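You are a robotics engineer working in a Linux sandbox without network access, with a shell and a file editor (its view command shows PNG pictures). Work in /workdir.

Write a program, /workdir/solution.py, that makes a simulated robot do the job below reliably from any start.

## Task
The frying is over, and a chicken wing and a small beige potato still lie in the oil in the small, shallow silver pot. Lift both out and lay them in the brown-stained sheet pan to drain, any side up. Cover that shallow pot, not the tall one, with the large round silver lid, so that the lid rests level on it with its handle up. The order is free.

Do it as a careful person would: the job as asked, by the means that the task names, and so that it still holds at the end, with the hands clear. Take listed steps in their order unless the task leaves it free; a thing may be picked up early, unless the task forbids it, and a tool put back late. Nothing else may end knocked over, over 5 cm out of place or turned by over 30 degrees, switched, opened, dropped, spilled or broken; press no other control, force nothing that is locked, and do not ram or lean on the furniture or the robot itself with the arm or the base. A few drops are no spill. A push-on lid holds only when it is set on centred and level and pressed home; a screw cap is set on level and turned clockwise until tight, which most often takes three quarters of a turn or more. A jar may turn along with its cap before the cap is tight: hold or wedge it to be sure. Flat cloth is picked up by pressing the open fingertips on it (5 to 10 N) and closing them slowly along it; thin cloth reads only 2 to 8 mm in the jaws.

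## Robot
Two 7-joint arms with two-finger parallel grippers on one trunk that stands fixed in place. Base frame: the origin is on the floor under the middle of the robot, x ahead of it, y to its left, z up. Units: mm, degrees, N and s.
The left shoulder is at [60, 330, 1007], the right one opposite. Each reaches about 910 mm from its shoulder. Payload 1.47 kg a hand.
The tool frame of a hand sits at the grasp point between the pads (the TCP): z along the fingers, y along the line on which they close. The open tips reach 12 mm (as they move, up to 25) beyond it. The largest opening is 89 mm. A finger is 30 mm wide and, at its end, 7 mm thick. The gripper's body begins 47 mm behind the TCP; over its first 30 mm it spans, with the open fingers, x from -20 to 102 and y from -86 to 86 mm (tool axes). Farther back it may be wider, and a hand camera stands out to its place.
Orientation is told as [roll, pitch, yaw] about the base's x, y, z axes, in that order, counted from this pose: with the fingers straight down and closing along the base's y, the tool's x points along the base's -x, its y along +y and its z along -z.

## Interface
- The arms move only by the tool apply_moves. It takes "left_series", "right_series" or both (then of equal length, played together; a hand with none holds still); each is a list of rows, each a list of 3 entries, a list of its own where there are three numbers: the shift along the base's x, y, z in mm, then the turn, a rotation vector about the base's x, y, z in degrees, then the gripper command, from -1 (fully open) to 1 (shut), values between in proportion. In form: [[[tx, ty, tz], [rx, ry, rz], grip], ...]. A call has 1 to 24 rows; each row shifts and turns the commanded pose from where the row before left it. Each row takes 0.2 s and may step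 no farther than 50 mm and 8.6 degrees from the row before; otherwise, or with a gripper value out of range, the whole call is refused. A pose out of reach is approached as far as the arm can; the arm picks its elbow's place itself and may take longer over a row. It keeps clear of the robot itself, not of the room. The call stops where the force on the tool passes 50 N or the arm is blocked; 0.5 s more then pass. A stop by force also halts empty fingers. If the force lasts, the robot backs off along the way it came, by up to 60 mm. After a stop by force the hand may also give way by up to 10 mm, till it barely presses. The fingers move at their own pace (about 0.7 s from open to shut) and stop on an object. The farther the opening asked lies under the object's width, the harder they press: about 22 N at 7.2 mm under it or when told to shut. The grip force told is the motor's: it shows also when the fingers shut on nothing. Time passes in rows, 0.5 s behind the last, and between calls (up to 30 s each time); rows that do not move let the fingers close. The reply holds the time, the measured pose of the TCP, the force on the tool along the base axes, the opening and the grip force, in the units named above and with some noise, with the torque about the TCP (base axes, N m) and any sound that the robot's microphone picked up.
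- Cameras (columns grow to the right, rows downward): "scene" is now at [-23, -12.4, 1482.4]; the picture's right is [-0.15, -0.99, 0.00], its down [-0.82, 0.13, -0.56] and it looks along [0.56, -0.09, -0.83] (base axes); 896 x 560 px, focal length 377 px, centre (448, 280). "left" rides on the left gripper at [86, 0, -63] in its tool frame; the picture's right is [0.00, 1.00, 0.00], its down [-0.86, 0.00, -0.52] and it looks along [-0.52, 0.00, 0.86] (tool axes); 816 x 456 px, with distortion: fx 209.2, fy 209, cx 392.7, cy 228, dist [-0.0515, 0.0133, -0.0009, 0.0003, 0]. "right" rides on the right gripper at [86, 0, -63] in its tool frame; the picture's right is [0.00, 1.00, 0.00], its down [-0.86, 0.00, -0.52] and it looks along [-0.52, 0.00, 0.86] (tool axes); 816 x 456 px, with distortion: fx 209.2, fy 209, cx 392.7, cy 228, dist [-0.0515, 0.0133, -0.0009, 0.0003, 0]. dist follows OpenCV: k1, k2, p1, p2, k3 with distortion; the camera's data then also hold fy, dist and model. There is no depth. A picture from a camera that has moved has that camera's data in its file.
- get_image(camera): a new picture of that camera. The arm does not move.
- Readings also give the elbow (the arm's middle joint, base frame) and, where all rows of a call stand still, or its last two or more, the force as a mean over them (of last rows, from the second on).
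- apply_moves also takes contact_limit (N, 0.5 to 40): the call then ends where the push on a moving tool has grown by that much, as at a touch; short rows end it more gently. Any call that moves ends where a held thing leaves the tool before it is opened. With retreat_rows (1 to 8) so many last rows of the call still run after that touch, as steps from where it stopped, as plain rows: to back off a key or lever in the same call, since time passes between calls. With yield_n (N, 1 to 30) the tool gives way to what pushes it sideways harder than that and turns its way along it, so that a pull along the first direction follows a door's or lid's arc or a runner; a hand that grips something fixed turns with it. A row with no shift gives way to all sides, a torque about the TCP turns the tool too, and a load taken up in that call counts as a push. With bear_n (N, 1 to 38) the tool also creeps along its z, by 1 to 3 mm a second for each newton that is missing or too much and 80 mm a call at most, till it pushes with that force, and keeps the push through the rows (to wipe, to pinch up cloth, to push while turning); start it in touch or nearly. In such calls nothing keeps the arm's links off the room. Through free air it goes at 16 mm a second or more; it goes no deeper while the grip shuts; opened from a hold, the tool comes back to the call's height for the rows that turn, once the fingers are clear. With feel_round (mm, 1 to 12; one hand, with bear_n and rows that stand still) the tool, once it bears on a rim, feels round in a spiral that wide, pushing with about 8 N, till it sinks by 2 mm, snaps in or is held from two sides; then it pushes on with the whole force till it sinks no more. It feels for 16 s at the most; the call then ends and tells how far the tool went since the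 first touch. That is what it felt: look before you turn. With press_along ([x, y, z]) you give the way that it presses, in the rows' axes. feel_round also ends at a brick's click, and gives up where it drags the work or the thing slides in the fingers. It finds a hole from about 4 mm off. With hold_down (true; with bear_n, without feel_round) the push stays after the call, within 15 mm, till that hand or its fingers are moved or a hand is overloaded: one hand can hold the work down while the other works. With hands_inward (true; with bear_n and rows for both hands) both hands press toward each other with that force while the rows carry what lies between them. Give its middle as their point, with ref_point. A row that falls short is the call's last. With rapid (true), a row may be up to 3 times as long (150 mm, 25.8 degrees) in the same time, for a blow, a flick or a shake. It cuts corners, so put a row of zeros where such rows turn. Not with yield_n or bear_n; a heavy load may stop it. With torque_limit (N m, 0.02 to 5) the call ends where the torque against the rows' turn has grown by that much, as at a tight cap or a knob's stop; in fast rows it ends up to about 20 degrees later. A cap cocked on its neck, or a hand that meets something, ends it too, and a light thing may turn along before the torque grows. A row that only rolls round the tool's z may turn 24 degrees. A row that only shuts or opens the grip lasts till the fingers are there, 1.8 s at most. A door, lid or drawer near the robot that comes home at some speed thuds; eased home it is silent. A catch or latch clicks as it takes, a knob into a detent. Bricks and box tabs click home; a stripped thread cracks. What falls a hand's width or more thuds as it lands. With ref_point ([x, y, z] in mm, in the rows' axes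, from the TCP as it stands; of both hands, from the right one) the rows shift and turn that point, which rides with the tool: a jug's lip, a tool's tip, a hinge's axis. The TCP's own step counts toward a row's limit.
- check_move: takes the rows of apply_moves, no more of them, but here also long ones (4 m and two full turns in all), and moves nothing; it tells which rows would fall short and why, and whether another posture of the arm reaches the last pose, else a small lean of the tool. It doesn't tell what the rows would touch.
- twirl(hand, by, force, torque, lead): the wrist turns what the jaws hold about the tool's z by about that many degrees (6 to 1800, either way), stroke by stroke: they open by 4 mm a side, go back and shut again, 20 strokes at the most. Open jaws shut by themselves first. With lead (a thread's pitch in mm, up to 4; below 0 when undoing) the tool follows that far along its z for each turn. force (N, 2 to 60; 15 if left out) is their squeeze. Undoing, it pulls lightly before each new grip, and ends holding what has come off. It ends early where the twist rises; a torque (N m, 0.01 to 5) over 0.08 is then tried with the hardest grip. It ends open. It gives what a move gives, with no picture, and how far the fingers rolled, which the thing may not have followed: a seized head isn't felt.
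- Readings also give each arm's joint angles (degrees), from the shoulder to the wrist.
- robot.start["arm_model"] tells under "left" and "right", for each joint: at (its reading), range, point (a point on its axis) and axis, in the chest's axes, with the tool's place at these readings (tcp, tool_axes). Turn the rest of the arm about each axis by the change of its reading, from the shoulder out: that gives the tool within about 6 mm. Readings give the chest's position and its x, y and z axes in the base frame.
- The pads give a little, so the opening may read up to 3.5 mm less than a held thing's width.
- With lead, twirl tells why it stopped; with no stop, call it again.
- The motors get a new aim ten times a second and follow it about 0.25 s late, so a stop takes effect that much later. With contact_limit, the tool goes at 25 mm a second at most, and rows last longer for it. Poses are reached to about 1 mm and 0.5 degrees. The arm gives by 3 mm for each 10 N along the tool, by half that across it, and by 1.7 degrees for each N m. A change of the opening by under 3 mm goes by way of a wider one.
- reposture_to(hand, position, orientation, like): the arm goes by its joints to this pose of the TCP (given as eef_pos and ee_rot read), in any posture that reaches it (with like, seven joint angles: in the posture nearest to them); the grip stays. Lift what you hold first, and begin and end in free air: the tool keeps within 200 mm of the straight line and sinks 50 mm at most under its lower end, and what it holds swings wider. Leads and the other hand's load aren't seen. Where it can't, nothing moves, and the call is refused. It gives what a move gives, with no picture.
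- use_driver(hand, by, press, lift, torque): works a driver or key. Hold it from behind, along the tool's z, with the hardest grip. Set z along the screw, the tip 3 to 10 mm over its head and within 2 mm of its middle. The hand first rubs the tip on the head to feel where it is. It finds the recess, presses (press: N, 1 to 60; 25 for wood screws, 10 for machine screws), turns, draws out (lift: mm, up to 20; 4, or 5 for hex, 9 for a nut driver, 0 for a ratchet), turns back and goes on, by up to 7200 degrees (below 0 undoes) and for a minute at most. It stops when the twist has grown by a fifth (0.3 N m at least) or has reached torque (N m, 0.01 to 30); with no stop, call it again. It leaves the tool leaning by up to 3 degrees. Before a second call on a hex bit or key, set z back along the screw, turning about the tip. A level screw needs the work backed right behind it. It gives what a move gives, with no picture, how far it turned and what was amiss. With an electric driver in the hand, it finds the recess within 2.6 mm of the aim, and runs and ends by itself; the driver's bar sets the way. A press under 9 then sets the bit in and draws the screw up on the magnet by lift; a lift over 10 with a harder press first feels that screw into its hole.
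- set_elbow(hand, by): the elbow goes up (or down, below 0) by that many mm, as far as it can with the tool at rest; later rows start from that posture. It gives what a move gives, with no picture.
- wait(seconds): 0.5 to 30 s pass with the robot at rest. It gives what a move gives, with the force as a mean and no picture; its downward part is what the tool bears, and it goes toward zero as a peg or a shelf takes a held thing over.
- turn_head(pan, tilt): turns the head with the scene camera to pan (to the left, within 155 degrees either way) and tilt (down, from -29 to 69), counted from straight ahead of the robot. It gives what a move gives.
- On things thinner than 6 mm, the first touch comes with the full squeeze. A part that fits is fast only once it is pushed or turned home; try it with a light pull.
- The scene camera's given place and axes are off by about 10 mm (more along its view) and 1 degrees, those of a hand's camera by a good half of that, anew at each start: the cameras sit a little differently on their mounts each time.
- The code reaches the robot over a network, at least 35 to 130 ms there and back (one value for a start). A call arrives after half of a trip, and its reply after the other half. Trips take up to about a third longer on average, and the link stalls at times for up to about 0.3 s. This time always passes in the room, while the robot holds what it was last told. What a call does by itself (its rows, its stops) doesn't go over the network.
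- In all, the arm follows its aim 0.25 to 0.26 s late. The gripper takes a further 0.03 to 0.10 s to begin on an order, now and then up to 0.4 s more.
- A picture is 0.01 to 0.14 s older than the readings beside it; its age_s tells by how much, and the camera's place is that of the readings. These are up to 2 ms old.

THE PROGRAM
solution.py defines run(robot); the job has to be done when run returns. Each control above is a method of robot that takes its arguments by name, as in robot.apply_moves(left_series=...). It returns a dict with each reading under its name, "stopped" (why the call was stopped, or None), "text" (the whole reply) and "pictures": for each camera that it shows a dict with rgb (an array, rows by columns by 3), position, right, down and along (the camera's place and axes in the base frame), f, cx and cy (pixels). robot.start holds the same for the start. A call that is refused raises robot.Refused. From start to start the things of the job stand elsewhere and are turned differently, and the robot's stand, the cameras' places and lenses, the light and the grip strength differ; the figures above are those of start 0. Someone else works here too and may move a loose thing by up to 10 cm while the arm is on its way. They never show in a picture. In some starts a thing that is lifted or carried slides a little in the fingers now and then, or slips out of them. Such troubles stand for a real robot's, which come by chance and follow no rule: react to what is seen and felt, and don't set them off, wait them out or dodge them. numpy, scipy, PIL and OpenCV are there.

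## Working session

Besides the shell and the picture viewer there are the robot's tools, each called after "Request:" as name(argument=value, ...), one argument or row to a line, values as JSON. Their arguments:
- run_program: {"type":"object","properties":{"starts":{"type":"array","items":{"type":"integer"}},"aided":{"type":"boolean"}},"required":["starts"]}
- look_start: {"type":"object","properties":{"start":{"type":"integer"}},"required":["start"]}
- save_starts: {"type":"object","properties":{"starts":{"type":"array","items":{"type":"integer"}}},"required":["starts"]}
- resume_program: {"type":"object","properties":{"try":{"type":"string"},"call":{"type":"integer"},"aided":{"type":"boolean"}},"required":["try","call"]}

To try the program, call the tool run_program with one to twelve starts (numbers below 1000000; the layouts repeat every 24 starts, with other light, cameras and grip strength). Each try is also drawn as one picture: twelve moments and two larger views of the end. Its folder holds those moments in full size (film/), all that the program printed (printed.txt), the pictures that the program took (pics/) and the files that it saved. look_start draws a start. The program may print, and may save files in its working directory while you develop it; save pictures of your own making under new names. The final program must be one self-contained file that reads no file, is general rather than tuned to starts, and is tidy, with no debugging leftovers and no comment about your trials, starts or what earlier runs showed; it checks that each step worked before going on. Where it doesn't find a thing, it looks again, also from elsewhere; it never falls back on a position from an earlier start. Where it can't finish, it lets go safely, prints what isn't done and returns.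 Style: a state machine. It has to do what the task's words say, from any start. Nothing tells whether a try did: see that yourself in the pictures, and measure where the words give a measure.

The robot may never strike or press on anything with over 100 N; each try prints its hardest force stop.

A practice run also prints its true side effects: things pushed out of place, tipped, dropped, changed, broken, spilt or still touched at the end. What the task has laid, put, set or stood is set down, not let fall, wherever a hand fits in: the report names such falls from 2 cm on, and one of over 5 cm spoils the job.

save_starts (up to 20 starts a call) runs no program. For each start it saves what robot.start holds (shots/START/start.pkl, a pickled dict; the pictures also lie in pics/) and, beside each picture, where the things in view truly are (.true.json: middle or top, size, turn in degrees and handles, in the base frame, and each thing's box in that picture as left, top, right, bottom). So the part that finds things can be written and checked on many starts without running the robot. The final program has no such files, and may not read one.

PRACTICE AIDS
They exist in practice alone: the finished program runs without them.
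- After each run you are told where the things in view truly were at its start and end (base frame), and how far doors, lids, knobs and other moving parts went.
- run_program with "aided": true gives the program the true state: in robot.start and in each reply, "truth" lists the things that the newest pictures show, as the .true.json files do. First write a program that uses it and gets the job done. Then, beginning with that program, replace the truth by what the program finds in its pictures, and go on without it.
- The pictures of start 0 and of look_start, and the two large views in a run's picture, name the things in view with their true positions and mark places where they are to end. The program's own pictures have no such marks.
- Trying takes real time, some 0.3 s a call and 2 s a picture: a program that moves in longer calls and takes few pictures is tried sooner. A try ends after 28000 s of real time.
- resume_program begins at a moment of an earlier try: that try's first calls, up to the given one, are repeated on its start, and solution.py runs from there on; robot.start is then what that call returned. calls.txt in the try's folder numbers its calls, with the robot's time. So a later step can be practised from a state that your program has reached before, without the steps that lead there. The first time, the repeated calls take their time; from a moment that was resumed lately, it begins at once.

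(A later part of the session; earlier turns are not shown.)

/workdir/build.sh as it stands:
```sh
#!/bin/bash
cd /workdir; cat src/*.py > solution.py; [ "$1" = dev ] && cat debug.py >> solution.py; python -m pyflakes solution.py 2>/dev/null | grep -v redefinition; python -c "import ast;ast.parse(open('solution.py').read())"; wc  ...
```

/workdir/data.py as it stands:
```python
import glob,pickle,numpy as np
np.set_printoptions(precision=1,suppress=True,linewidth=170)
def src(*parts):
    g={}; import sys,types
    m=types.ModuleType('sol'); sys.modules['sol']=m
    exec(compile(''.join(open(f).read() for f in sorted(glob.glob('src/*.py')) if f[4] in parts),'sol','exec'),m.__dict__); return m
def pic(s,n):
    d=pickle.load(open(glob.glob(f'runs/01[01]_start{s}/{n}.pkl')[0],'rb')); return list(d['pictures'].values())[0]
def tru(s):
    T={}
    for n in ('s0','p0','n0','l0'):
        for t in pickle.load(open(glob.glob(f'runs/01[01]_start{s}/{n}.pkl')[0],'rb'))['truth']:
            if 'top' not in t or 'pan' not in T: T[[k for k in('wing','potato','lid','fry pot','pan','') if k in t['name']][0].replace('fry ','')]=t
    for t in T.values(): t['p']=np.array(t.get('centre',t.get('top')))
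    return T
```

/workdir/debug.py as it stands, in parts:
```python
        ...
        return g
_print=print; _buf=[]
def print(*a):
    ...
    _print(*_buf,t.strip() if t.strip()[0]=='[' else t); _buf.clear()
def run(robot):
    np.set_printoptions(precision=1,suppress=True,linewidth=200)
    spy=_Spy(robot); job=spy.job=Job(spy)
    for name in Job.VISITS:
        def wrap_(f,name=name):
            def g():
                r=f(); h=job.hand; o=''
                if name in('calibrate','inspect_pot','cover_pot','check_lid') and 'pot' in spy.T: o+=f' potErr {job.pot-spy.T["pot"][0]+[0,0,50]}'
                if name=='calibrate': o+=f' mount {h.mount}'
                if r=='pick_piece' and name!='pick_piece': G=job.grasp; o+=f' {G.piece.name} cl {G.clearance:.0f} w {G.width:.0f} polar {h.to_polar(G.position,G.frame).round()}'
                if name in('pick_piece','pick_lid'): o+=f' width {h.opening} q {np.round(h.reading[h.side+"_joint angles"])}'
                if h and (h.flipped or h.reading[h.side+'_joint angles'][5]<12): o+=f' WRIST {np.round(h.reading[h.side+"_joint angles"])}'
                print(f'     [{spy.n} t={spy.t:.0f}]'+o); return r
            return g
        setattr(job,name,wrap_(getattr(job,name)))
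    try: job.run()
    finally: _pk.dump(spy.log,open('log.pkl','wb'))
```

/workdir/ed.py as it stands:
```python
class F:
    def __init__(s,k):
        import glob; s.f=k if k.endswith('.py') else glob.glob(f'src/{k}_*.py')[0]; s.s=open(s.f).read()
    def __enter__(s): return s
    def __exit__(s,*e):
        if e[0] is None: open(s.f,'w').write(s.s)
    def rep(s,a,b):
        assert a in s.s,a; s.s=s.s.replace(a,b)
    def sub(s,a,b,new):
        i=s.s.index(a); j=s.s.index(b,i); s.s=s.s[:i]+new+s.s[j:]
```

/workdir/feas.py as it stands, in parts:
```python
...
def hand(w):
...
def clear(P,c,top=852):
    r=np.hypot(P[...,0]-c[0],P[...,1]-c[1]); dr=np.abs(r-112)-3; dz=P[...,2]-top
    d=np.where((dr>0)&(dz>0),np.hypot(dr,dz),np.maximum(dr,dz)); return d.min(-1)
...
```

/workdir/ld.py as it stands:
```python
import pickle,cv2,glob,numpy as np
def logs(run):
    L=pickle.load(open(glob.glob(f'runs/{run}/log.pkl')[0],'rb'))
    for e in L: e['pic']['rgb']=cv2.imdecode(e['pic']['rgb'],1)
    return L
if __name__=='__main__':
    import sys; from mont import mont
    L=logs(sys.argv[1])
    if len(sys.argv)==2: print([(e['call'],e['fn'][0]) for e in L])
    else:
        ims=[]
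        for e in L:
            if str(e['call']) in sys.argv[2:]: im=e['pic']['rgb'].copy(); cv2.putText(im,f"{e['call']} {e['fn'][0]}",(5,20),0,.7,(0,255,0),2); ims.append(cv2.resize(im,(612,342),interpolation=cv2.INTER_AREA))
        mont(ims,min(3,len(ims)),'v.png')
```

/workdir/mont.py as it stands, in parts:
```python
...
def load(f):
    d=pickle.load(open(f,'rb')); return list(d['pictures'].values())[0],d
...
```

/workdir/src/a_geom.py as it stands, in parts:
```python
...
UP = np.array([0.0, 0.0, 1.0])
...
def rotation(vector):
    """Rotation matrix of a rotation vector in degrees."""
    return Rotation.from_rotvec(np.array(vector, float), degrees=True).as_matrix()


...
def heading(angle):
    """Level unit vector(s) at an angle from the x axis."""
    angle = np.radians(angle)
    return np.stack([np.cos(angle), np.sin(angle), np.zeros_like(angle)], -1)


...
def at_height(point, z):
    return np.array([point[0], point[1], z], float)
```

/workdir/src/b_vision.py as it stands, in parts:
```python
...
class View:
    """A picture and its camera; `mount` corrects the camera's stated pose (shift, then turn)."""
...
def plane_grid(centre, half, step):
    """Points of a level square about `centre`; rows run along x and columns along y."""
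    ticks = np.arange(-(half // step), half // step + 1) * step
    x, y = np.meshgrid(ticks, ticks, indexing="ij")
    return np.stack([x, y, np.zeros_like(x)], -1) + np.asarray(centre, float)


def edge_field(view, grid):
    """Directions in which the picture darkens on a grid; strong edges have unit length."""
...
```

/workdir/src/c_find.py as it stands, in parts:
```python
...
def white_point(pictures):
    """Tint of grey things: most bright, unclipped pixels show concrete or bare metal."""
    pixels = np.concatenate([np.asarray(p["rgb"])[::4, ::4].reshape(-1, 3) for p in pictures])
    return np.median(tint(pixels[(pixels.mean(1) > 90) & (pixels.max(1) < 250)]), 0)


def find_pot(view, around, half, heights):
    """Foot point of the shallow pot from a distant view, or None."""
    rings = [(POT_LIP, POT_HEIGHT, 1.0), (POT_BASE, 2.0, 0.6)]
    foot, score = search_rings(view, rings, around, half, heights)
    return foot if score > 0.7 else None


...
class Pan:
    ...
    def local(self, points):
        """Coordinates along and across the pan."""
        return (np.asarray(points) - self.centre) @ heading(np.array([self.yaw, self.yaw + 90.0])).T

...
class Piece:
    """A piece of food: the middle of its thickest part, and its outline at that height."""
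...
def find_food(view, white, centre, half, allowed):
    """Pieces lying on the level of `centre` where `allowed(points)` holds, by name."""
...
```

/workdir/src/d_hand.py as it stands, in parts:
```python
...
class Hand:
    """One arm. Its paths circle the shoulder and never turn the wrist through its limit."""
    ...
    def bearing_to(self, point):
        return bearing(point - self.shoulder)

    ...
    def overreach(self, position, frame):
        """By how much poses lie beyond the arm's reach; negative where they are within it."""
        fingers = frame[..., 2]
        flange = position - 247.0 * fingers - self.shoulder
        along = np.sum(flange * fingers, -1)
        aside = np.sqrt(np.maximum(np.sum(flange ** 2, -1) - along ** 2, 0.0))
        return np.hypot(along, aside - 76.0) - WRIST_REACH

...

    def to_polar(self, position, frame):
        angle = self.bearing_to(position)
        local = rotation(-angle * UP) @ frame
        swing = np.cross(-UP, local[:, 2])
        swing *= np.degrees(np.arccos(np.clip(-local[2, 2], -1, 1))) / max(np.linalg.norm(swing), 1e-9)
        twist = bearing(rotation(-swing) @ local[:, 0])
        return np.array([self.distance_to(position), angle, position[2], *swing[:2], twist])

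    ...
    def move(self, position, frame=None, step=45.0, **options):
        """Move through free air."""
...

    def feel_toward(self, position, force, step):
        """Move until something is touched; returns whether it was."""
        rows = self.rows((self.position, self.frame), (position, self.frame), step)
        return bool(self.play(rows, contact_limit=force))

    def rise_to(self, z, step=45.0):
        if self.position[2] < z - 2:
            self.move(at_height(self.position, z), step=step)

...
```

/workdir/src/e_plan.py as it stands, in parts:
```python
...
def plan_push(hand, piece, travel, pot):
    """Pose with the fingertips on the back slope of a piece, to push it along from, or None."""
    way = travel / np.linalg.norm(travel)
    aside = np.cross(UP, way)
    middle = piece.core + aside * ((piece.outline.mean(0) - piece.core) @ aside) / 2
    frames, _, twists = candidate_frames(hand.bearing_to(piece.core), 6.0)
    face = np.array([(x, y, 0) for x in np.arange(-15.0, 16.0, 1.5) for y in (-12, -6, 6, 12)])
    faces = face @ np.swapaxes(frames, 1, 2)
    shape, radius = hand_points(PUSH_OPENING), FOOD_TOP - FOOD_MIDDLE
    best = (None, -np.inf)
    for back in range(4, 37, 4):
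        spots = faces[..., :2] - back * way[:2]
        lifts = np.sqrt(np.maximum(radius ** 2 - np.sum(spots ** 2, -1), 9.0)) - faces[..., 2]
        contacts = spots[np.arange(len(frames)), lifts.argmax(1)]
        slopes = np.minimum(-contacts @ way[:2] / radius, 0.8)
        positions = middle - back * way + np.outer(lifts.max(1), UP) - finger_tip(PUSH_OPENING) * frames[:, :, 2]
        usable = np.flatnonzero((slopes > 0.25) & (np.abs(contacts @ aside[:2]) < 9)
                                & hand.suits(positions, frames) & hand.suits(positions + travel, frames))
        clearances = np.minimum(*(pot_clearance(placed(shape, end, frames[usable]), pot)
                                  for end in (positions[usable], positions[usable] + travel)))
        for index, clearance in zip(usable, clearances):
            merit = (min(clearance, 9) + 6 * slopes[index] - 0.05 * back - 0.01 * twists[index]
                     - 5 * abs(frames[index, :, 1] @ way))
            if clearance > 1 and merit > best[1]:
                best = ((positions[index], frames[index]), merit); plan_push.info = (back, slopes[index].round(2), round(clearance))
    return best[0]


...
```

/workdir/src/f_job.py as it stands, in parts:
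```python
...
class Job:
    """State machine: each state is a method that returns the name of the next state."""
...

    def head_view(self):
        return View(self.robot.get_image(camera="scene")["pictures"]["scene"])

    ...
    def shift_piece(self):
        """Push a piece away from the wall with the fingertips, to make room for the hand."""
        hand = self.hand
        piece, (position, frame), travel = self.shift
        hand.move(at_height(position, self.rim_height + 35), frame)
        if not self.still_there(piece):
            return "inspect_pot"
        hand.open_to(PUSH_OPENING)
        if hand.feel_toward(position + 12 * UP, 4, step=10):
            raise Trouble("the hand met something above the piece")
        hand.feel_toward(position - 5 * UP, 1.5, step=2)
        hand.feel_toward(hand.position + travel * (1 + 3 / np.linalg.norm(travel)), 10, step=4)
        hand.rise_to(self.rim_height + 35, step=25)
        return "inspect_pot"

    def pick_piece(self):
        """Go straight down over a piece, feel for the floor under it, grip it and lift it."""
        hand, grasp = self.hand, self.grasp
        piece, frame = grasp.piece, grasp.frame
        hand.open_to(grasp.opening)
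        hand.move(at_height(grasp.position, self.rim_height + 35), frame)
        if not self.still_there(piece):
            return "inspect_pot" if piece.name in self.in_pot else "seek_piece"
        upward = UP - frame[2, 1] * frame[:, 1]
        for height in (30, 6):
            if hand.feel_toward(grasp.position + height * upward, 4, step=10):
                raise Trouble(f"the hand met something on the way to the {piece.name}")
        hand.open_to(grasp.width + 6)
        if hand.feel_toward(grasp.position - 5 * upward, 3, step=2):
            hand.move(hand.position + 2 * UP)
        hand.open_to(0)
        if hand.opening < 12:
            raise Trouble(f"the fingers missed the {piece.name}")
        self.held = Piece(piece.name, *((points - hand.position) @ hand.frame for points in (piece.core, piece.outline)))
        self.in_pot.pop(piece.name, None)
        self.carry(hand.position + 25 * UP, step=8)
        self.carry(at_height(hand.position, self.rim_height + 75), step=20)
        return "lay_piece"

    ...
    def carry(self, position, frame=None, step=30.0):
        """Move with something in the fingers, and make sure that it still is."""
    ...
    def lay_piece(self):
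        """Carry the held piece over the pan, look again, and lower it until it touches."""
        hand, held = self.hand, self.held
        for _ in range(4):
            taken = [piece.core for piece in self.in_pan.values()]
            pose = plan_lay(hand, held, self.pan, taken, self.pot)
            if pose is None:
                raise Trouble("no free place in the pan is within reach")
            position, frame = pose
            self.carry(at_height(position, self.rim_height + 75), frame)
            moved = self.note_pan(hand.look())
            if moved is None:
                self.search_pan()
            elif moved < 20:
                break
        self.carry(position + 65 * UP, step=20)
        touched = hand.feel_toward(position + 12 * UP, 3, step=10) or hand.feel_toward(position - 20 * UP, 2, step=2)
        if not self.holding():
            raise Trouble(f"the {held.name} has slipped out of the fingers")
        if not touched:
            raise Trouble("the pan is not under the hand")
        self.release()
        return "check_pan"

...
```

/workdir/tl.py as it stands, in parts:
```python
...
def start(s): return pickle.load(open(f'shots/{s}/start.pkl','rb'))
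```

View /workdir/runs/014_start8/film.png

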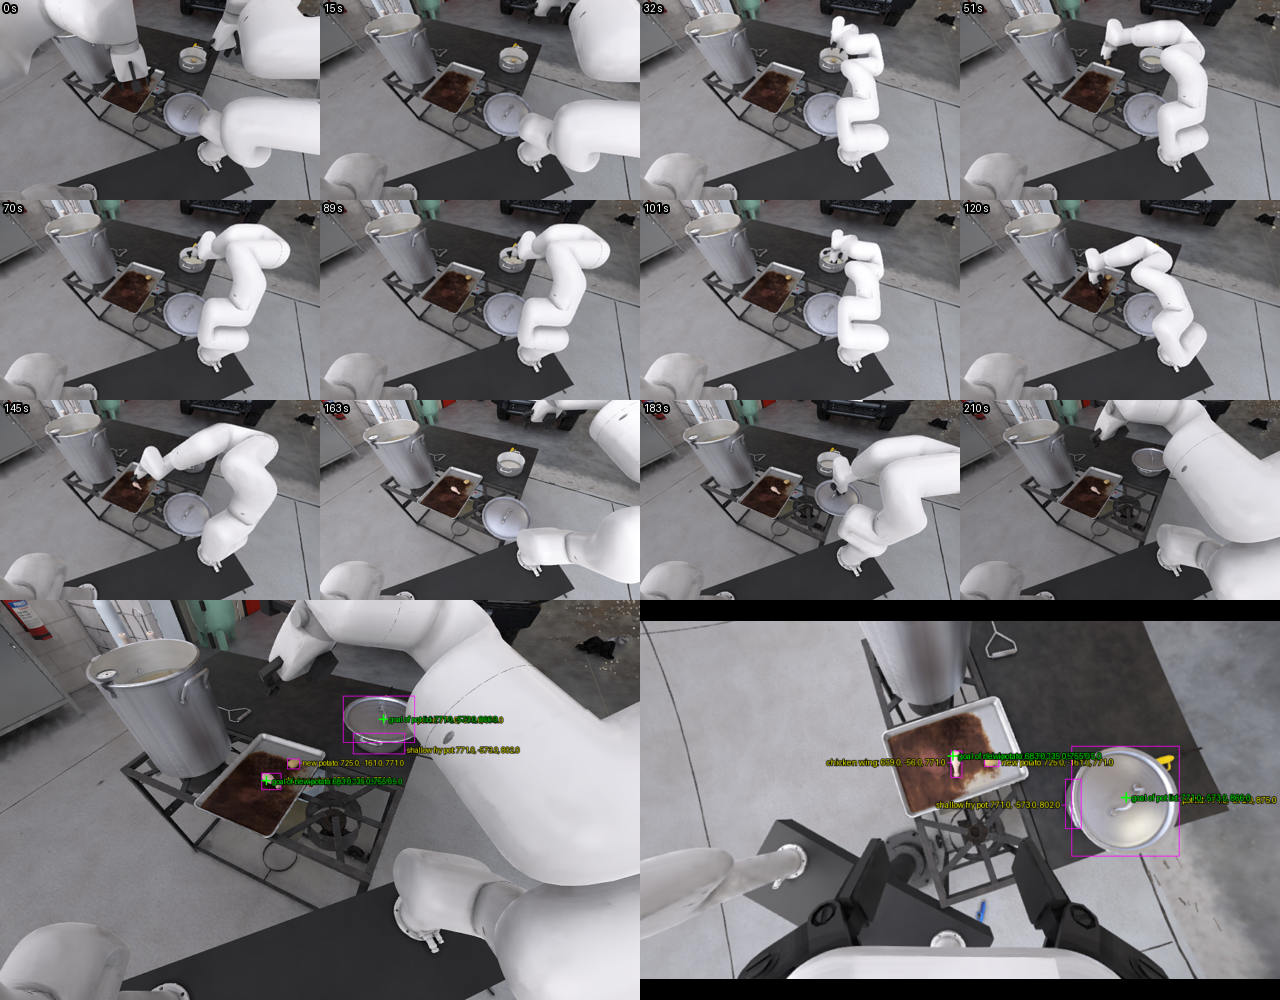

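```bash
cd /workdir && python ld.py 014_start8 18 43 54 78 80 82 89 91 134
```

```text
(no output)
```

View /workdir/v.png

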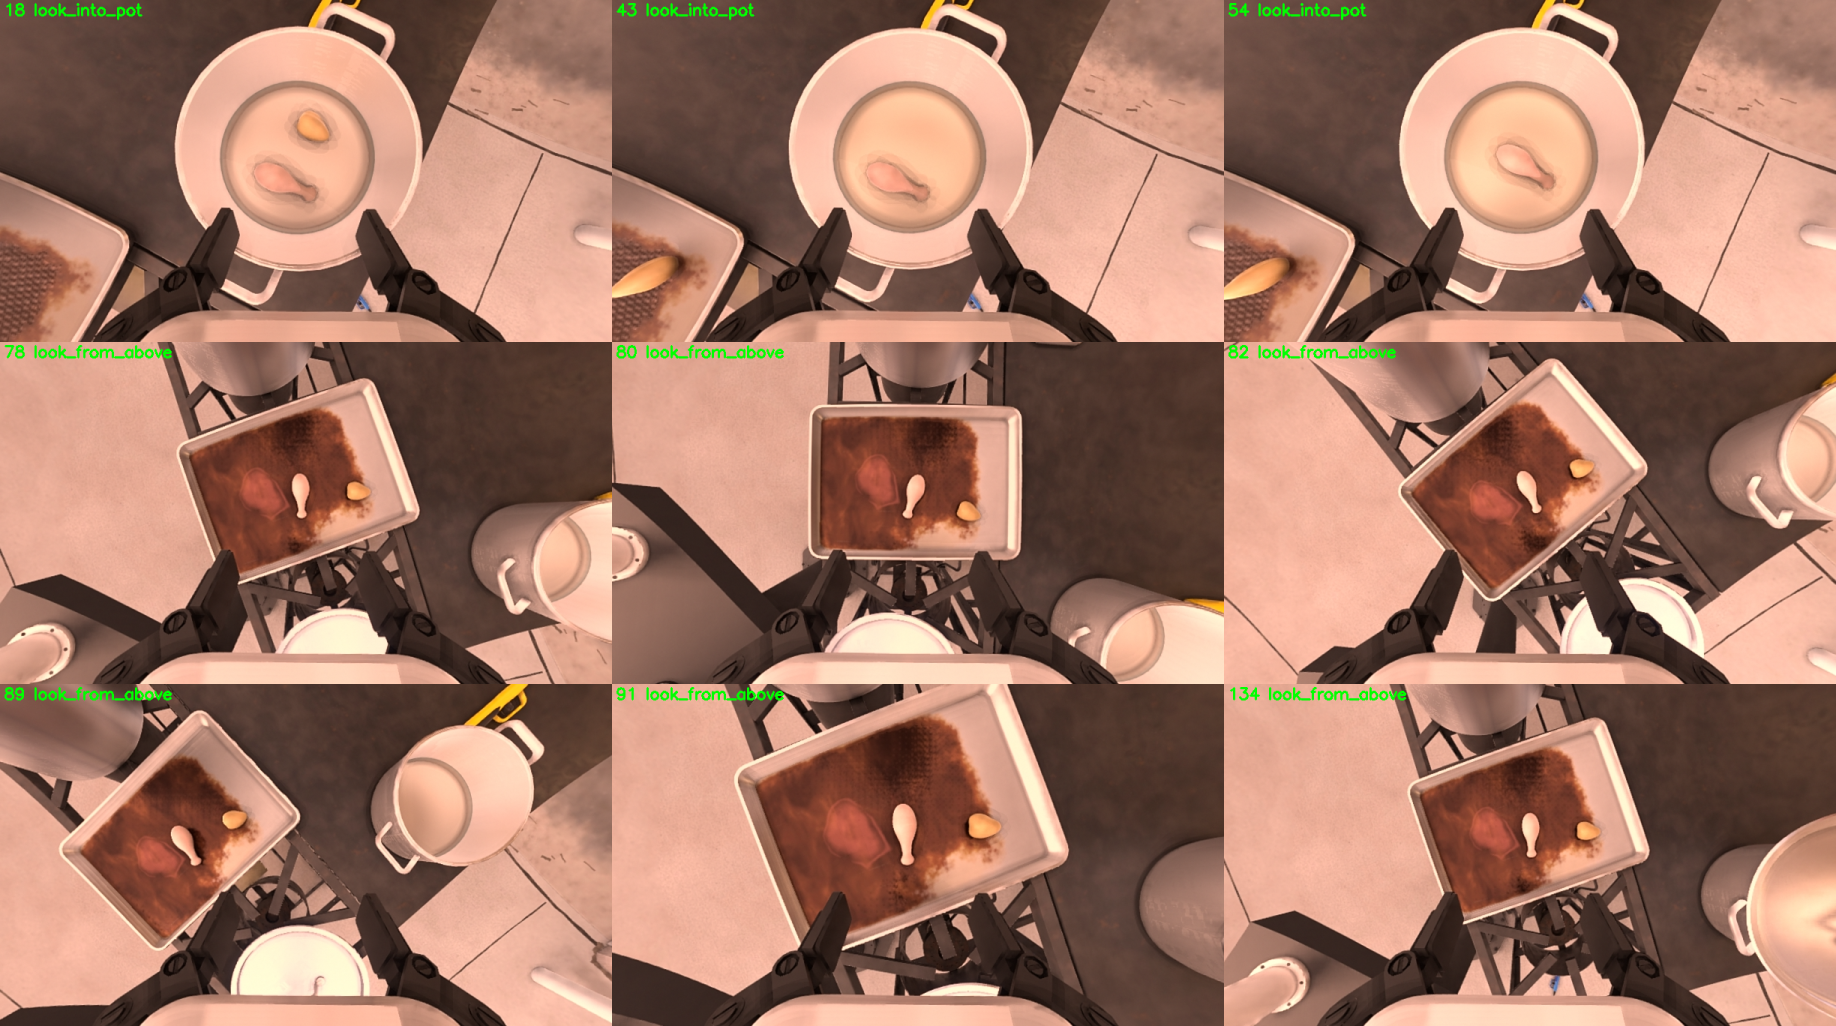

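```bash
cd /workdir && cat > /tmp/e.py <<'EOF'
from ed import F
with F('d') as f:
    f.rep('''    def to_polar(self, position, frame):''','''    def above(self, position, frame, z):
        """The pose raised to a height, leaning outward by as much more as the reach there takes."""
        position = at_height(position, z)
        frames = rotation(-np.arange(0.0, 25.0)[:, None] * heading(self.bearing_to(position) + 90.0)) @ frame
        return position, frames[np.argmin(np.maximum(self.overreach(position, frames), 0))]

    def to_polar(self, position, frame):''')
    f.rep('''    def feel_toward(self, position, force, step):
        """Move until something is touched; returns whether it was."""
        rows = self.rows((self.position, self.frame), (position, self.frame), step)
''','''    def feel_toward(self, position, force, step, frame=None):
        """Move until something is touched; returns whether it was."""
        frame = self.frame if frame is None else frame
        rows = self.rows((self.position, self.frame), (position, frame), step)
''')
    f.rep("self.move(at_height(self.position, z), step=step)","self.move(*self.above(self.position, self.frame, z), step=step)")
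with F('e') as f:
    f.rep("; plan_push.info = (back, slopes[index].round(2), round(clearance))","")
with F('f') as f:
    f.rep("hand.move(at_height(position, self.rim_height + 35), frame)","hand.move(*hand.above(position, frame, self.rim_height + 35))")
    f.rep("if hand.feel_toward(position + 12 * UP, 4, step=10):","if hand.feel_toward(position + 12 * UP, 4, step=10, frame=frame):")
    f.rep("hand.move(at_height(grasp.position, self.rim_height + 35), frame)","hand.move(*hand.above(grasp.position, frame, self.rim_height + 35))")
    f.rep("if hand.feel_toward(grasp.position + height * upward, 4, step=10):","if hand.feel_toward(grasp.position + height * upward, 4, step=10, frame=frame):")
    f.rep("self.carry(at_height(hand.position, self.rim_height + 75), step=20)","self.carry(*hand.above(hand.position, hand.frame, self.rim_height + 75), step=20)")
    f.rep("self.carry(at_height(position, self.rim_height + 75), frame)","self.carry(*hand.above(position, frame, self.rim_height + 75))")
    f.rep("self.carry(position + 65 * UP, step=20)","self.carry(*hand.above(position, frame, position[2] + 65), step=20)")
    f.rep("touched = hand.feel_toward(position + 12 * UP, 3, step=10) or hand.feel_toward(position - 20 * UP, 2, step=2)",
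          "touched = (hand.feel_toward(position + 12 * UP, 3, step=10, frame=frame)\n                   or hand.feel_toward(position - 20 * UP, 2, step=2))")
with F('debug.py') as f:
    f.sub("_print=print","def run(robot)",'''_print=print; _buf=[]; _dbg=open('dbg.txt','w'); _seq=[]
def print(*a):
    t=' '.join(map(str,a))
    if t in Job.VISITS: _buf.append(t); _seq.append(t); return
    _print(*_buf,t.strip() if t.strip()[0]=='[' else t,file=_dbg,flush=True); _buf.clear()
    if not t.strip().startswith(('[','~','in the pan','the lid lies')): _print(_seq[-1] if _seq else '',t.strip())
''')
    f.rep("finally: _pk.dump(spy.log,open('log.pkl','wb'))","""finally:
        _pk.dump(spy.log,open('log.pkl','wb'))
        _print(' '.join(dict(survey='',calibrate='C',inspect_pot='i',draw_pot='DRAW',shift_piece='sh',pick_piece='P',lay_piece='L',check_pan='c',seek_piece='SEEK',return_pot='r',sight_pot='s',pick_lid='PL',cover_pot='CV',check_lid='cl',recover='REC').get(s,s) for s in _seq))""")
    f.rep("h.reading[h.side+'_joint angles'][5]<12","h.reading[h.side+'_joint angles'][5]<6")
EOF
python /tmp/e.py && ./build.sh dev; python ld.py 014_start22 86 100 113
```

```text
1352 solution.py
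```

View /workdir/v.png

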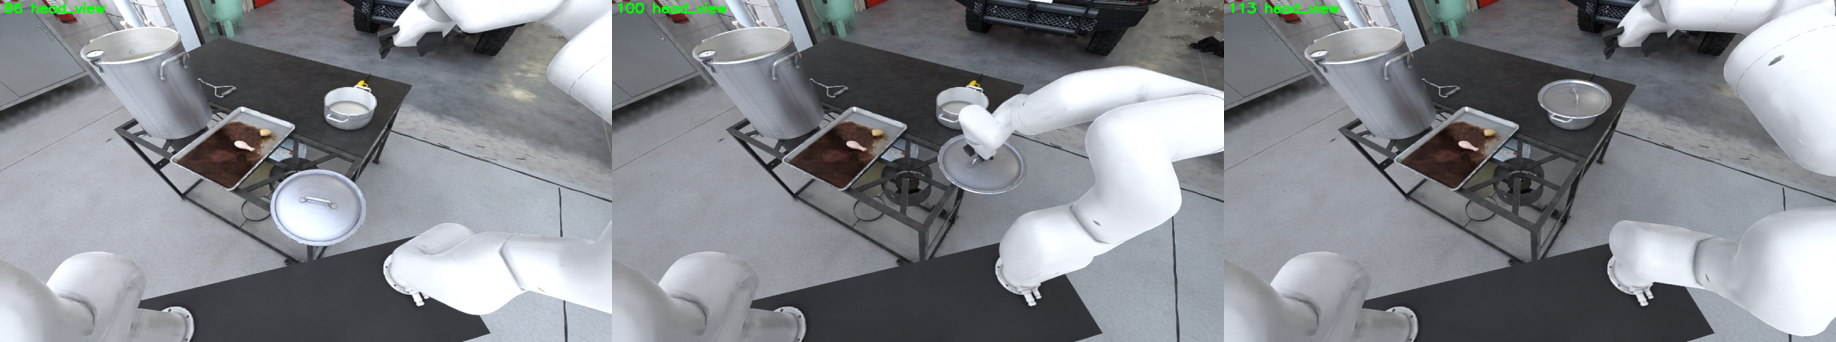

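```bash
cd /workdir && cat > t13.py <<'EOF'
from data import *
from ld import logs
import cv2,sys,time
m=src('a','b','c')
def rim_travel(before, after, centre, radius, half=150, step=2.0):
    near = m.plane_grid(centre, radius + 12, step)
    band = np.abs(np.linalg.norm(near - centre, axis=-1) - radius) < 10
    pattern = m.edge_field(before, near) * band[..., None]
    field = m.edge_field(after, m.plane_grid(centre, radius + 12 + half, step))
    score = cv2.matchTemplate(field, pattern.astype(np.float32), cv2.TM_CCORR) / np.sum(pattern ** 2)
    index = np.unravel_index(score.argmax(), score.shape)
    s2=score.copy(); s2[max(index[0]-8,0):index[0]+9,max(index[1]-8,0):index[1]+9]=0
    return np.r_[np.array(index) * step - half, 0], score[index], s2.max()
for run in sorted(glob.glob(f'runs/{sys.argv[1]}_start*')):
    L=logs(run[5:]); H=[e for e in L if e['fn'][0]=='head_view']
    b=[e for e in H if e['fn'][1]=='sight_pot']
    if not b: continue
    b=b[-1]; B=m.View(b['pic']); seen=m.find_pot(B,b['pot'],170,b['pot'][2]+m.NEAR_HEIGHTS)
    o=''
    for e in H:
        if e['fn'][1]=='cover_pot': o+=' rim %s %.2f %.2f'%rim_travel(B,m.View(e['pic']),seen+[0,0,100],m.POT_LIP)
        if e['fn'][1]=='check_lid': o+=' base %s %.2f %.2f'%rim_travel(B,m.View(e['pic']),seen+[0,0,2],m.POT_BASE)
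    print(run[5:],seen-b['pot'],o)
EOF
python t13.py '01[34]'
```

```text
014_start0 [ 4.  4. 12.]  rim [0. 0. 0.] 0.82 0.32 base [0. 0. 0.] 0.59 0.21
014_start1 [  8. -20. -12.]  rim [0. 0. 0.] 0.80 0.20 base [0. 0. 0.] 0.61 0.18
014_start13 [0. 8. 0.]  rim [0. 0. 0.] 0.72 0.17 base [0. 0. 0.] 0.61 0.17
014_start2 [12. -4. 12.]  rim [0. 0. 0.] 0.69 0.19 base [0. 0. 0.] 0.60 0.18
014_start22 [12. -4. 12.]  rim [0. 0. 0.] 0.85 0.34 base [0. 0. 0.] 0.65 0.25
014_start8 [ 8.  4. 12.]  rim [0. 0. 0.] 0.68 0.23 base [0. 0. 0.] 0.66 0.22
```

Request:
run_program(
  starts=[243,244,245,246,247,249,250,251,252,254,255,256],
  aided=true,
)

```text
start 243: the program ran to its end; ended at 199 s after 116 calls; force stops 0; side effects: none; picture: runs/015_start243/film.png
truly, at the start (base frame, mm): stained sheet pan top [718.0, 0.0, 755.0], turned -135.0 degrees; new potato middle [838.0, -575.0, 771.0], turned -135.0 degrees; pot lid middle [371.0, -153.0, 775.0], turned -46.0 degrees; shallow fry pot middle [806.0, -537.0, 802.0], turned -45.0 degrees; stained sheet pan middle [718.0, 0.0, 765.0], turned -134.0 degrees
truly, at the end (base frame, mm): chicken wing middle [774.0, -46.0, 771.0], turned -143.0 degrees; stained sheet pan top [718.0, 0.0, 755.0], turned -135.0 degrees; new potato middle [743.0, -143.0, 771.0], turned -61.0 degrees; pot lid middle [807.0, -539.0, 875.0], turned -16.0 degrees; shallow fry pot middle [806.0, -537.0, 802.0], turned -45.0 degrees
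truly, parts that move: yellow lighter trigger slides from 0 (shut) to 9 (open) mm: -0 at the start, -0 to -0 on the way, -0 at the end; thermometer spring clip turns from -8 (shut) to 30 (open) degrees: -5.7 at the start, -5.7 to -5.7 on the way, -5.7 at the end
check_pan done
 C i P L c i sh i P L c i r s PL CV cl c

start 244: the program ran to its end; ended at 223 s after 136 calls; force stops 0; side effects: none; picture: runs/015_start244/film.png
truly, at the start (base frame, mm): stained sheet pan top [408.0, 758.0, 755.0], turned -90.0 degrees; new potato middle [899.0, 436.0, 771.0], turned -90.0 degrees; pot lid middle [442.0, 305.0, 775.0], turned -56.0 degrees; shallow fry pot middle [850.0, 440.0, 802.0], turned 0.0 degrees; stained sheet pan middle [408.0, 758.0, 765.0], turned -89.0 degrees
truly, at the end (base frame, mm): chicken wing middle [502.0, 802.0, 771.0], turned -117.0 degrees; stained sheet pan top [408.0, 758.0, 755.0], turned -90.0 degrees; new potato middle [527.0, 698.0, 771.0], turned -30.0 degrees; pot lid middle [850.0, 442.0, 875.0], turned -172.0 degrees; shallow fry pot middle [850.0, 440.0, 802.0], turned 0.0 degrees
truly, parts that move: yellow lighter trigger slides from 0 (shut) to 9 (open) mm: -0 at the start, -0 to -0 on the way, -0 at the end
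check_pan done
 C i P L c i sh i sh i P L c i r s PL CV cl c

start 245: the program ran to its end; ended at 197 s after 117 calls; force stops 0; side effects: none; picture: runs/015_start245/film.png
truly, at the start (base frame, mm): stained sheet pan top [754.0, 106.0, 755.0], turned -135.0 degrees; new potato middle [873.0, -469.0, 771.0], turned -135.0 degrees; pot lid middle [373.0, -110.0, 775.0], turned -61.0 degrees; shallow fry pot middle [842.0, -431.0, 802.0], turned -45.0 degrees
truly, at the end (base frame, mm): chicken wing middle [713.0, 81.0, 772.0], turned -129.0 degrees; stained sheet pan top [754.0, 106.0, 755.0], turned -135.0 degrees; new potato middle [798.0, -20.0, 771.0], turned -79.0 degrees; pot lid middle [841.0, -431.0, 875.0], turned 173.0 degrees; shallow fry pot middle [842.0, -431.0, 802.0], turned -45.0 degrees
truly, parts that move: yellow lighter trigger slides from 0 (shut) to 9 (open) mm: -0 at the start, -0 to -0 on the way, -0 at the end; thermometer spring clip turns from -8 (shut) to 30 (open) degrees: -5.7 at the start, -5.7 to -5.7 on the way, -5.7 at the end
check_pan done
 C i P L c i sh i P L c i r s PL CV cl c

start 246: the program ran to its end; ended at 201 s after 118 calls; force stops 0; side effects: none; picture: runs/015_start246/film.png
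truly, at the start (base frame, mm): stained sheet pan top [754.0, 106.0, 755.0], turned -135.0 degrees; new potato middle [873.0, -469.0, 771.0], turned -135.0 degrees; pot lid middle [389.0, -68.0, 775.0], turned -58.0 degrees; shallow fry pot middle [842.0, -431.0, 802.0], turned -45.0 degrees
truly, at the end (base frame, mm): chicken wing middle [728.0, 72.0, 771.0], turned -127.0 degrees; stained sheet pan top [754.0, 106.0, 755.0], turned -135.0 degrees; new potato middle [802.0, -27.0, 771.0], turned -80.0 degrees; pot lid middle [843.0, -430.0, 875.0], turned 173.0 degrees; shallow fry pot middle [842.0, -431.0, 802.0], turned -45.0 degrees
truly, parts that move: yellow lighter trigger slides from 0 (shut) to 9 (open) mm: -0 at the start, -0 to -0 on the way, -0 at the end; thermometer spring clip turns from -8 (shut) to 30 (open) degrees: -5.7 at the start, -5.7 to -5.7 on the way, -5.7 at the end
check_pan done
 C i P L c i sh i P L c i r s PL CV cl c

start 247: the program ran to its end; ended at 221 s after 119 calls; force stops 0; side effects: none; picture: runs/015_start247/film.png
truly, at the start (base frame, mm): stained sheet pan top [683.0, -35.0, 755.0], turned -135.0 degrees; new potato middle [803.0, -611.0, 771.0], turned -135.0 degrees; pot lid middle [292.0, -249.0, 775.0], turned 86.0 degrees; shallow fry pot middle [771.0, -573.0, 802.0], turned -45.0 degrees; stained sheet pan middle [683.0, -35.0, 765.0], turned -134.0 degrees
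truly, at the end (base frame, mm): chicken wing middle [762.0, -67.0, 771.0], turned -154.0 degrees; stained sheet pan top [683.0, -35.0, 755.0], turned -135.0 degrees; new potato middle [717.0, -162.0, 771.0], turned -54.0 degrees; pot lid middle [773.0, -575.0, 875.0], turned -19.0 degrees; shallow fry pot middle [771.0, -573.0, 802.0], turned -45.0 degrees
truly, parts that move: yellow lighter trigger slides from 0 (shut) to 9 (open) mm: -0 at the start, -0 to -0 on the way, -0 at the end; thermometer spring clip turns from -8 (shut) to 30 (open) degrees: -5.7 at the start, -5.7 to -5.7 on the way, -5.7 at the end
check_pan done
 C i P L c i sh i P L c i r s PL CV cl c

start 249: the program did not end by itself; ended at 108 s after 64 calls; force stops 0; side effects: drumette is still touched; picture: runs/015_start249/film.png
truly, at the start (base frame, mm): chicken wing middle [738.0, -544.0, 772.0], turned -135.0 degrees; stained sheet pan top [683.0, -35.0, 755.0], turned -135.0 degrees; new potato middle [803.0, -610.0, 771.0], turned -135.0 degrees; pot lid middle [315.0, -228.0, 775.0], turned 128.0 degrees; shallow fry pot middle [771.0, -573.0, 802.0], turned -45.0 degrees; stained sheet pan middle [683.0, -35.0, 765.0], turned -134.0 degrees
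truly, at the end (base frame, mm): chicken wing middle [749.0, -579.0, 911.0], turned -148.0 degrees; stained sheet pan top [683.0, -35.0, 755.0], turned -135.0 degrees; new potato middle [748.0, -158.0, 771.0], turned -61.0 degrees; pot lid middle [315.0, -228.0, 775.0], turned 128.0 degrees; shallow fry pot middle [771.0, -573.0, 802.0], turned -45.0 degrees; gas lighter middle [1027.0, -758.0, 763.0], turned -45.0 degrees; yellow lighter trigger middle [1002.0, -742.0, 763.0], slid to -0.0 (shut 0.0, open 9.0)
truly, parts that move: yellow lighter trigger slides from 0 (shut) to 9 (open) mm: -0 at the start, -0 to -0 on the way, -0 at the end

start 250: the program ran to its end; ended at 210 s after 119 calls; force stops 0; side effects: none; picture: runs/015_start250/film.png
truly, at the start (base frame, mm): stained sheet pan top [754.0, 106.0, 755.0], turned -135.0 degrees; new potato middle [873.0, -469.0, 771.0], turned -135.0 degrees; pot lid middle [395.0, -102.0, 775.0], turned -109.0 degrees; shallow fry pot middle [841.0, -431.0, 802.0], turned -45.0 degrees; stained sheet pan middle [754.0, 106.0, 765.0], turned -134.0 degrees
truly, at the end (base frame, mm): chicken wing middle [709.0, 83.0, 771.0], turned -142.0 degrees; stained sheet pan top [754.0, 106.0, 755.0], turned -135.0 degrees; new potato middle [808.0, -24.0, 771.0], turned -80.0 degrees; pot lid middle [841.0, -433.0, 875.0], turned -8.0 degrees; shallow fry pot middle [841.0, -431.0, 802.0], turned -45.0 degrees
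truly, parts that move: yellow lighter trigger slides from 0 (shut) to 9 (open) mm: -0 at the start, -0 to -0 on the way, -0 at the end
check_pan done
 C i P L c i sh i P L c i r s PL CV cl c

start 251: the program ran to its end; ended at 200 s after 116 calls; force stops 0; side effects: none; picture: runs/015_start251/film.png
truly, at the start (base frame, mm): stained sheet pan top [754.0, 106.0, 755.0], turned -135.0 degrees; new potato middle [873.0, -469.0, 771.0], turned -135.0 degrees; pot lid middle [484.0, -232.0, 775.0], turned -34.0 degrees; shallow fry pot middle [842.0, -431.0, 802.0], turned -45.0 degrees; stained sheet pan middle [754.0, 106.0, 765.0], turned -134.0 degrees
truly, at the end (base frame, mm): chicken wing middle [722.0, 61.0, 772.0], turned -79.0 degrees; stained sheet pan top [754.0, 106.0, 755.0], turned -135.0 degrees; new potato middle [796.0, -34.0, 771.0], turned -72.0 degrees; pot lid middle [843.0, -432.0, 875.0], turned -8.0 degrees; shallow fry pot middle [842.0, -431.0, 802.0], turned -45.0 degrees
truly, parts that move: yellow lighter trigger slides from 0 (shut) to 9 (open) mm: -0 at the start, -0 to -0 on the way, -0 at the end
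check_pan done
 C i P L c i sh i P L c i r s PL CV cl c

start 252: the program ran to its end; ended at 207 s after 117 calls; force stops 0; side effects: none; picture: runs/015_start252/film.png
truly, at the start (base frame, mm): chicken wing middle [738.0, -544.0, 772.0], turned -135.0 degrees; stained sheet pan top [683.0, -35.0, 755.0], turned -135.0 degrees; new potato middle [803.0, -611.0, 771.0], turned -135.0 degrees; pot lid middle [320.0, -272.0, 775.0], turned -26.0 degrees; shallow fry pot middle [771.0, -573.0, 802.0], turned -45.0 degrees; stained sheet pan middle [683.0, -35.0, 765.0], turned -134.0 degrees
truly, at the end (base frame, mm): chicken wing middle [775.0, -94.0, 771.0], turned -149.0 degrees; stained sheet pan top [683.0, -35.0, 755.0], turned -135.0 degrees; new potato middle [720.0, -182.0, 771.0], turned -63.0 degrees; pot lid middle [772.0, -573.0, 875.0], turned -19.0 degrees; shallow fry pot middle [771.0, -573.0, 802.0], turned -45.0 degrees
truly, parts that move: yellow lighter trigger slides from 0 (shut) to 9 (open) mm: -0 at the start, -0 to -0 on the way, -0 at the end; thermometer spring clip turns from -8 (shut) to 30 (open) degrees: -5.7 at the start, -5.7 to -5.7 on the way, -5.7 at the end
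check_pan done
 C i P L c i sh i P L c i r s PL CV cl c

start 254: the program ran to its end; ended at 250 s after 142 calls; force stops 0; side effects: none; picture: runs/015_start254/film.png
truly, at the start (base frame, mm): stained sheet pan top [707.0, 328.0, 755.0], turned 43.0 degrees; new potato middle [944.0, -327.0, 771.0], turned -135.0 degrees; pot lid middle [508.0, -41.0, 775.0], turned 111.0 degrees; shallow fry pot middle [912.0, -290.0, 802.0], turned -45.0 degrees; stained sheet pan middle [707.0, 328.0, 765.0], turned 45.0 degrees
truly, at the end (base frame, mm): chicken wing middle [653.0, 266.0, 771.0], turned -103.0 degrees; stained sheet pan top [707.0, 328.0, 755.0], turned 43.0 degrees; new potato middle [745.0, 195.0, 771.0], turned -56.0 degrees; pot lid middle [911.0, -297.0, 875.0], turned 2.0 degrees; shallow fry pot middle [907.0, -297.0, 802.0], turned -49.0 degrees
truly, parts that move: yellow lighter trigger slides from 0 (shut) to 9 (open) mm: -0 at the start, -0 to -0 on the way, -0 at the end
check_pan done
 C i DRAW i P L c i sh i P L c i r i r s PL CV cl c

start 255: the program ran to its end; ended at 205 s after 118 calls; force stops 0; side effects: none; picture: runs/015_start255/film.png
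truly, at the start (base frame, mm): stained sheet pan top [754.0, 106.0, 755.0], turned -135.0 degrees; new potato middle [873.0, -469.0, 771.0], turned -135.0 degrees; pot lid middle [364.0, -146.0, 775.0], turned 66.0 degrees; shallow fry pot middle [842.0, -431.0, 802.0], turned -45.0 degrees
truly, at the end (base frame, mm): chicken wing middle [730.0, 71.0, 771.0], turned -127.0 degrees; stained sheet pan top [754.0, 106.0, 755.0], turned -135.0 degrees; new potato middle [792.0, -26.0, 771.0], turned -56.0 degrees; pot lid middle [839.0, -431.0, 875.0], turned 172.0 degrees; shallow fry pot middle [842.0, -431.0, 802.0], turned -45.0 degrees
truly, parts that move: yellow lighter trigger slides from 0 (shut) to 9 (open) mm: -0 at the start, -0 to -0 on the way, -0 at the end
check_pan done
 C i P L c i sh i P L c i r s PL CV cl c

start 256: the program ran to its end; ended at 206 s after 118 calls; force stops 0; side effects: none; picture: runs/015_start256/film.png
truly, at the start (base frame, mm): stained sheet pan top [754.0, 106.0, 755.0], turned -135.0 degrees; new potato middle [873.0, -469.0, 771.0], turned -135.0 degrees; pot lid middle [429.0, -163.0, 775.0], turned -81.0 degrees; shallow fry pot middle [842.0, -431.0, 802.0], turned -45.0 degrees
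truly, at the end (base frame, mm): chicken wing middle [717.0, 83.0, 771.0], turned -136.0 degrees; stained sheet pan top [754.0, 106.0, 755.0], turned -135.0 degrees; new potato middle [790.0, -23.0, 771.0], turned -65.0 degrees; pot lid middle [841.0, -431.0, 875.0], turned 173.0 degrees; shallow fry pot middle [842.0, -431.0, 802.0], turned -45.0 degrees
truly, parts that move: yellow lighter trigger slides from 0 (shut) to 9 (open) mm: -0 at the start, -0 to -0 on the way, -0 at the end; thermometer spring clip turns from -8 (shut) to 30 (open) degrees: -5.7 at the start, -5.7 to -5.7 on the way, -5.7 at the end
check_pan done
 C i P L c i sh i P L c i r s PL CV cl c
```

```bash
cd /workdir; ls runs/015_start249; tail -5 runs/015_start249/printed.txt; tail -8 runs/015_start249/dbg.txt; tail -4 runs/015_start249/calls.txt; ls /tmp/bash_jobs.$UID | tail -2
```

```text
calls.txt
dbg.txt
film
film.png
pics
printed.txt
solution.py
lay_piece [37 t=64]
check_pan   in the pan: ['potato']
[41 t=68]
inspect_pot [43 t=73] potErr [ 0.8  0.3 -1.2]
shift_piece    ~ wing [ 738. -544.  772.] -> [ 750. -580.  772.] yaw -147.0 tilt 39 call 49
[50 t=87]
inspect_pot [53 t=90] potErr [ 0.5  0.3 -1.2] wing cl 16 w 36 polar [741. -19. 782.   9.  -8.  49.]
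pick_piece [64 t=108] width 32.0 q [-28.  55.  16.  46.  -5.  69. -50.]
61 103.1 s apply_moves
62 104.1 s apply_moves
63 105.8 s apply_moves
64 107.9 s apply_moves
56102df4c9ed
```

View /workdir/runs/015_start249/film.png

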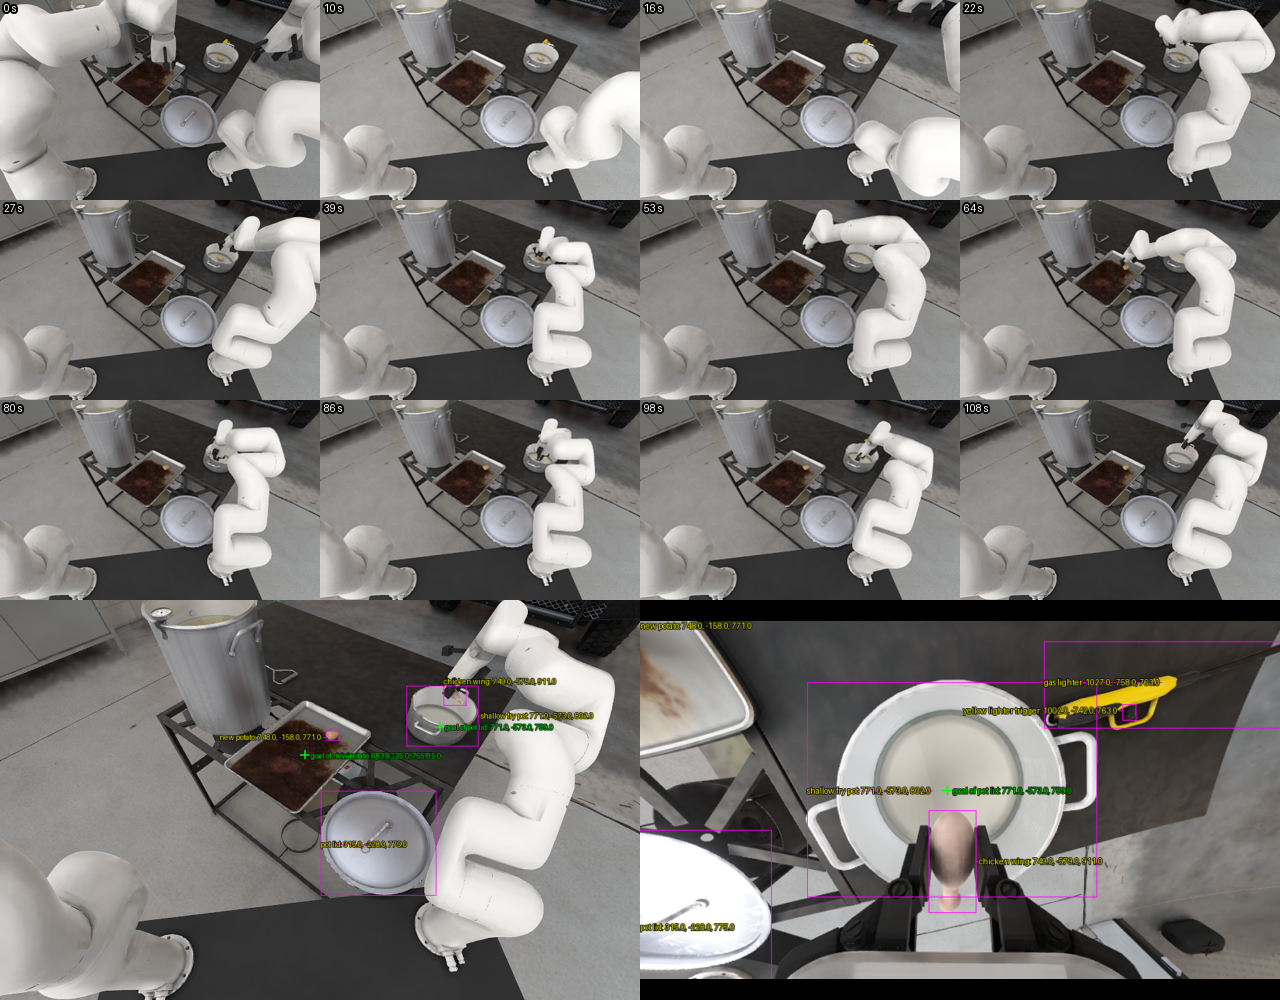

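```bash
cd /workdir && free -m; cat /sys/fs/cgroup/memory.max 2>/dev/null; cat /sys/fs/cgroup/memory.events 2>/dev/null; cat > t6.py <<'EOF'
from data import *
import time,types,tracemalloc
m=src('a','b','c','d','e'); M=pickle.load(open('mounts.pkl','rb'))
st=pickle.load(open('shots/0/start.pkl','rb')) 
def desc(h,p,F):
    q=h.to_polar(p,F); return np.r_[q[0],q[2],-q[4],q[3],q[5]].round()
def T_(f,*a):
    tracemalloc.start(); t=time.time(); r=f(*a); pk=tracemalloc.get_traced_memory()[1]/1e6; tracemalloc.stop(); return r,f'{f.__name__} {time.time()-t:.1f}s {pk:.0f}MB'
for s in (2,4):
    T=tru(s); W=m.white_point([pic(s,f'p{i}') for i in range(4)])
    h=m.Hand(types.SimpleNamespace(start=st),'left' if T['pot']['p'][1]>0 else 'right'); pot=m.at_height(T['pot']['p'],752)
    F=m.find_food(m.View(pic(s,'p0'),M[s]),W,pot+[0,0,3.5],110,lambda g:np.linalg.norm((g-pot)[...,:2],axis=-1)<108)
    pan=m.Pan(m.at_height(T['pan']['p'],752),T['pan']['yaw']+90); taken=[]
    for k,f in F.items():
        if k=='wing':
            d,o=T_(m.plan_shift,h,f,pot); d=d if d is not None else (pot-f.core)*[1,1,0]; r,o2=T_(m.plan_push,h,f,d,pot); print('   drag',d,r and desc(h,*r),o,o2); f.core+=d; f.outline+=d
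        g,o=T_(m.plan_grasp,h,f,[F['wing']] if k=='potato' else [],pot)
        if g is None: print(s,k,None); continue
        held=m.Piece(k,(f.core-g.position)@g.frame,(f.outline-g.position)@g.frame); h.reading=dict(st); h.reading[h.side+'_gripper_width']=g.width-3
        L,o2=T_(m.plan_lay,h,held,pan,taken,pot); c=L[0]+L[1]@held.core
        if k=='potato': taken.append(c)
        print(s,k,desc(h,g.position,g.frame),'w',round(g.width),g.opening,'cl',round(g.clearance,1),o,'lay',desc(h,*L),pan.local(c).round(),round(c[2]-755),o2)
v=m.View(pic(2,'s0'))
print(T_(m.find_pan,v,m.white_point([v.picture]),np.array([500.,0,752]),850)[1],T_(m.find_pot,v,np.array([600.,0,0]),900,m.WORK_HEIGHTS)[1],T_(m.find_lid,v,np.array([500.,0,752]),850)[1])
EOF
python t6.py
```

```text
               total        used        free      shared  buff/cache   available
Mem:            3984         306        3751          13         102        3678
Swap:              0           0           0
2 potato [786. 784.  21. -12. -35.] w 50 72.0 cl 22.0 plan_grasp 0.3s 83MB lay [677. 784.  14.   7.  12.] [118. -70.] 17 plan_lay 1.8s 974MB
   drag [ 28.5 -43.7  -0. ] [707. 812.   8.  -8. -35.] plan_shift 0.8s 84MB plan_push 0.3s 83MB
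2 wing [756. 786.  11.  11.  63.] w 37 60.0 cl 20.6 plan_grasp 0.1s 83MB lay [771. 785.  16.  -3.   6.] [103.  49.] 17 plan_lay 1.7s 997MB
4 potato [835. 784.  35.  -9. -14.] w 49 72.0 cl 19.6 plan_grasp 0.1s 83MB lay [602. 785.  17.  10.  14.] [131. -62.] 17 plan_lay 1.3s 979MB
   drag [ 43.5 -15.   -0. ] [742. 811.  17. -10. -28.] plan_shift 0.3s 84MB plan_push 0.1s 83MB
4 wing [791. 791.  21.  12.  84.] w 37 60.0 cl 6.5 plan_grasp 0.1s 83MB lay [673. 791.  12. -10.   4.] [121.  58.] 17 plan_lay 1.7s 1123MB
find_pan 1.9s 49MB find_pot 1.3s 48MB find_lid 1.5s 48MB
```

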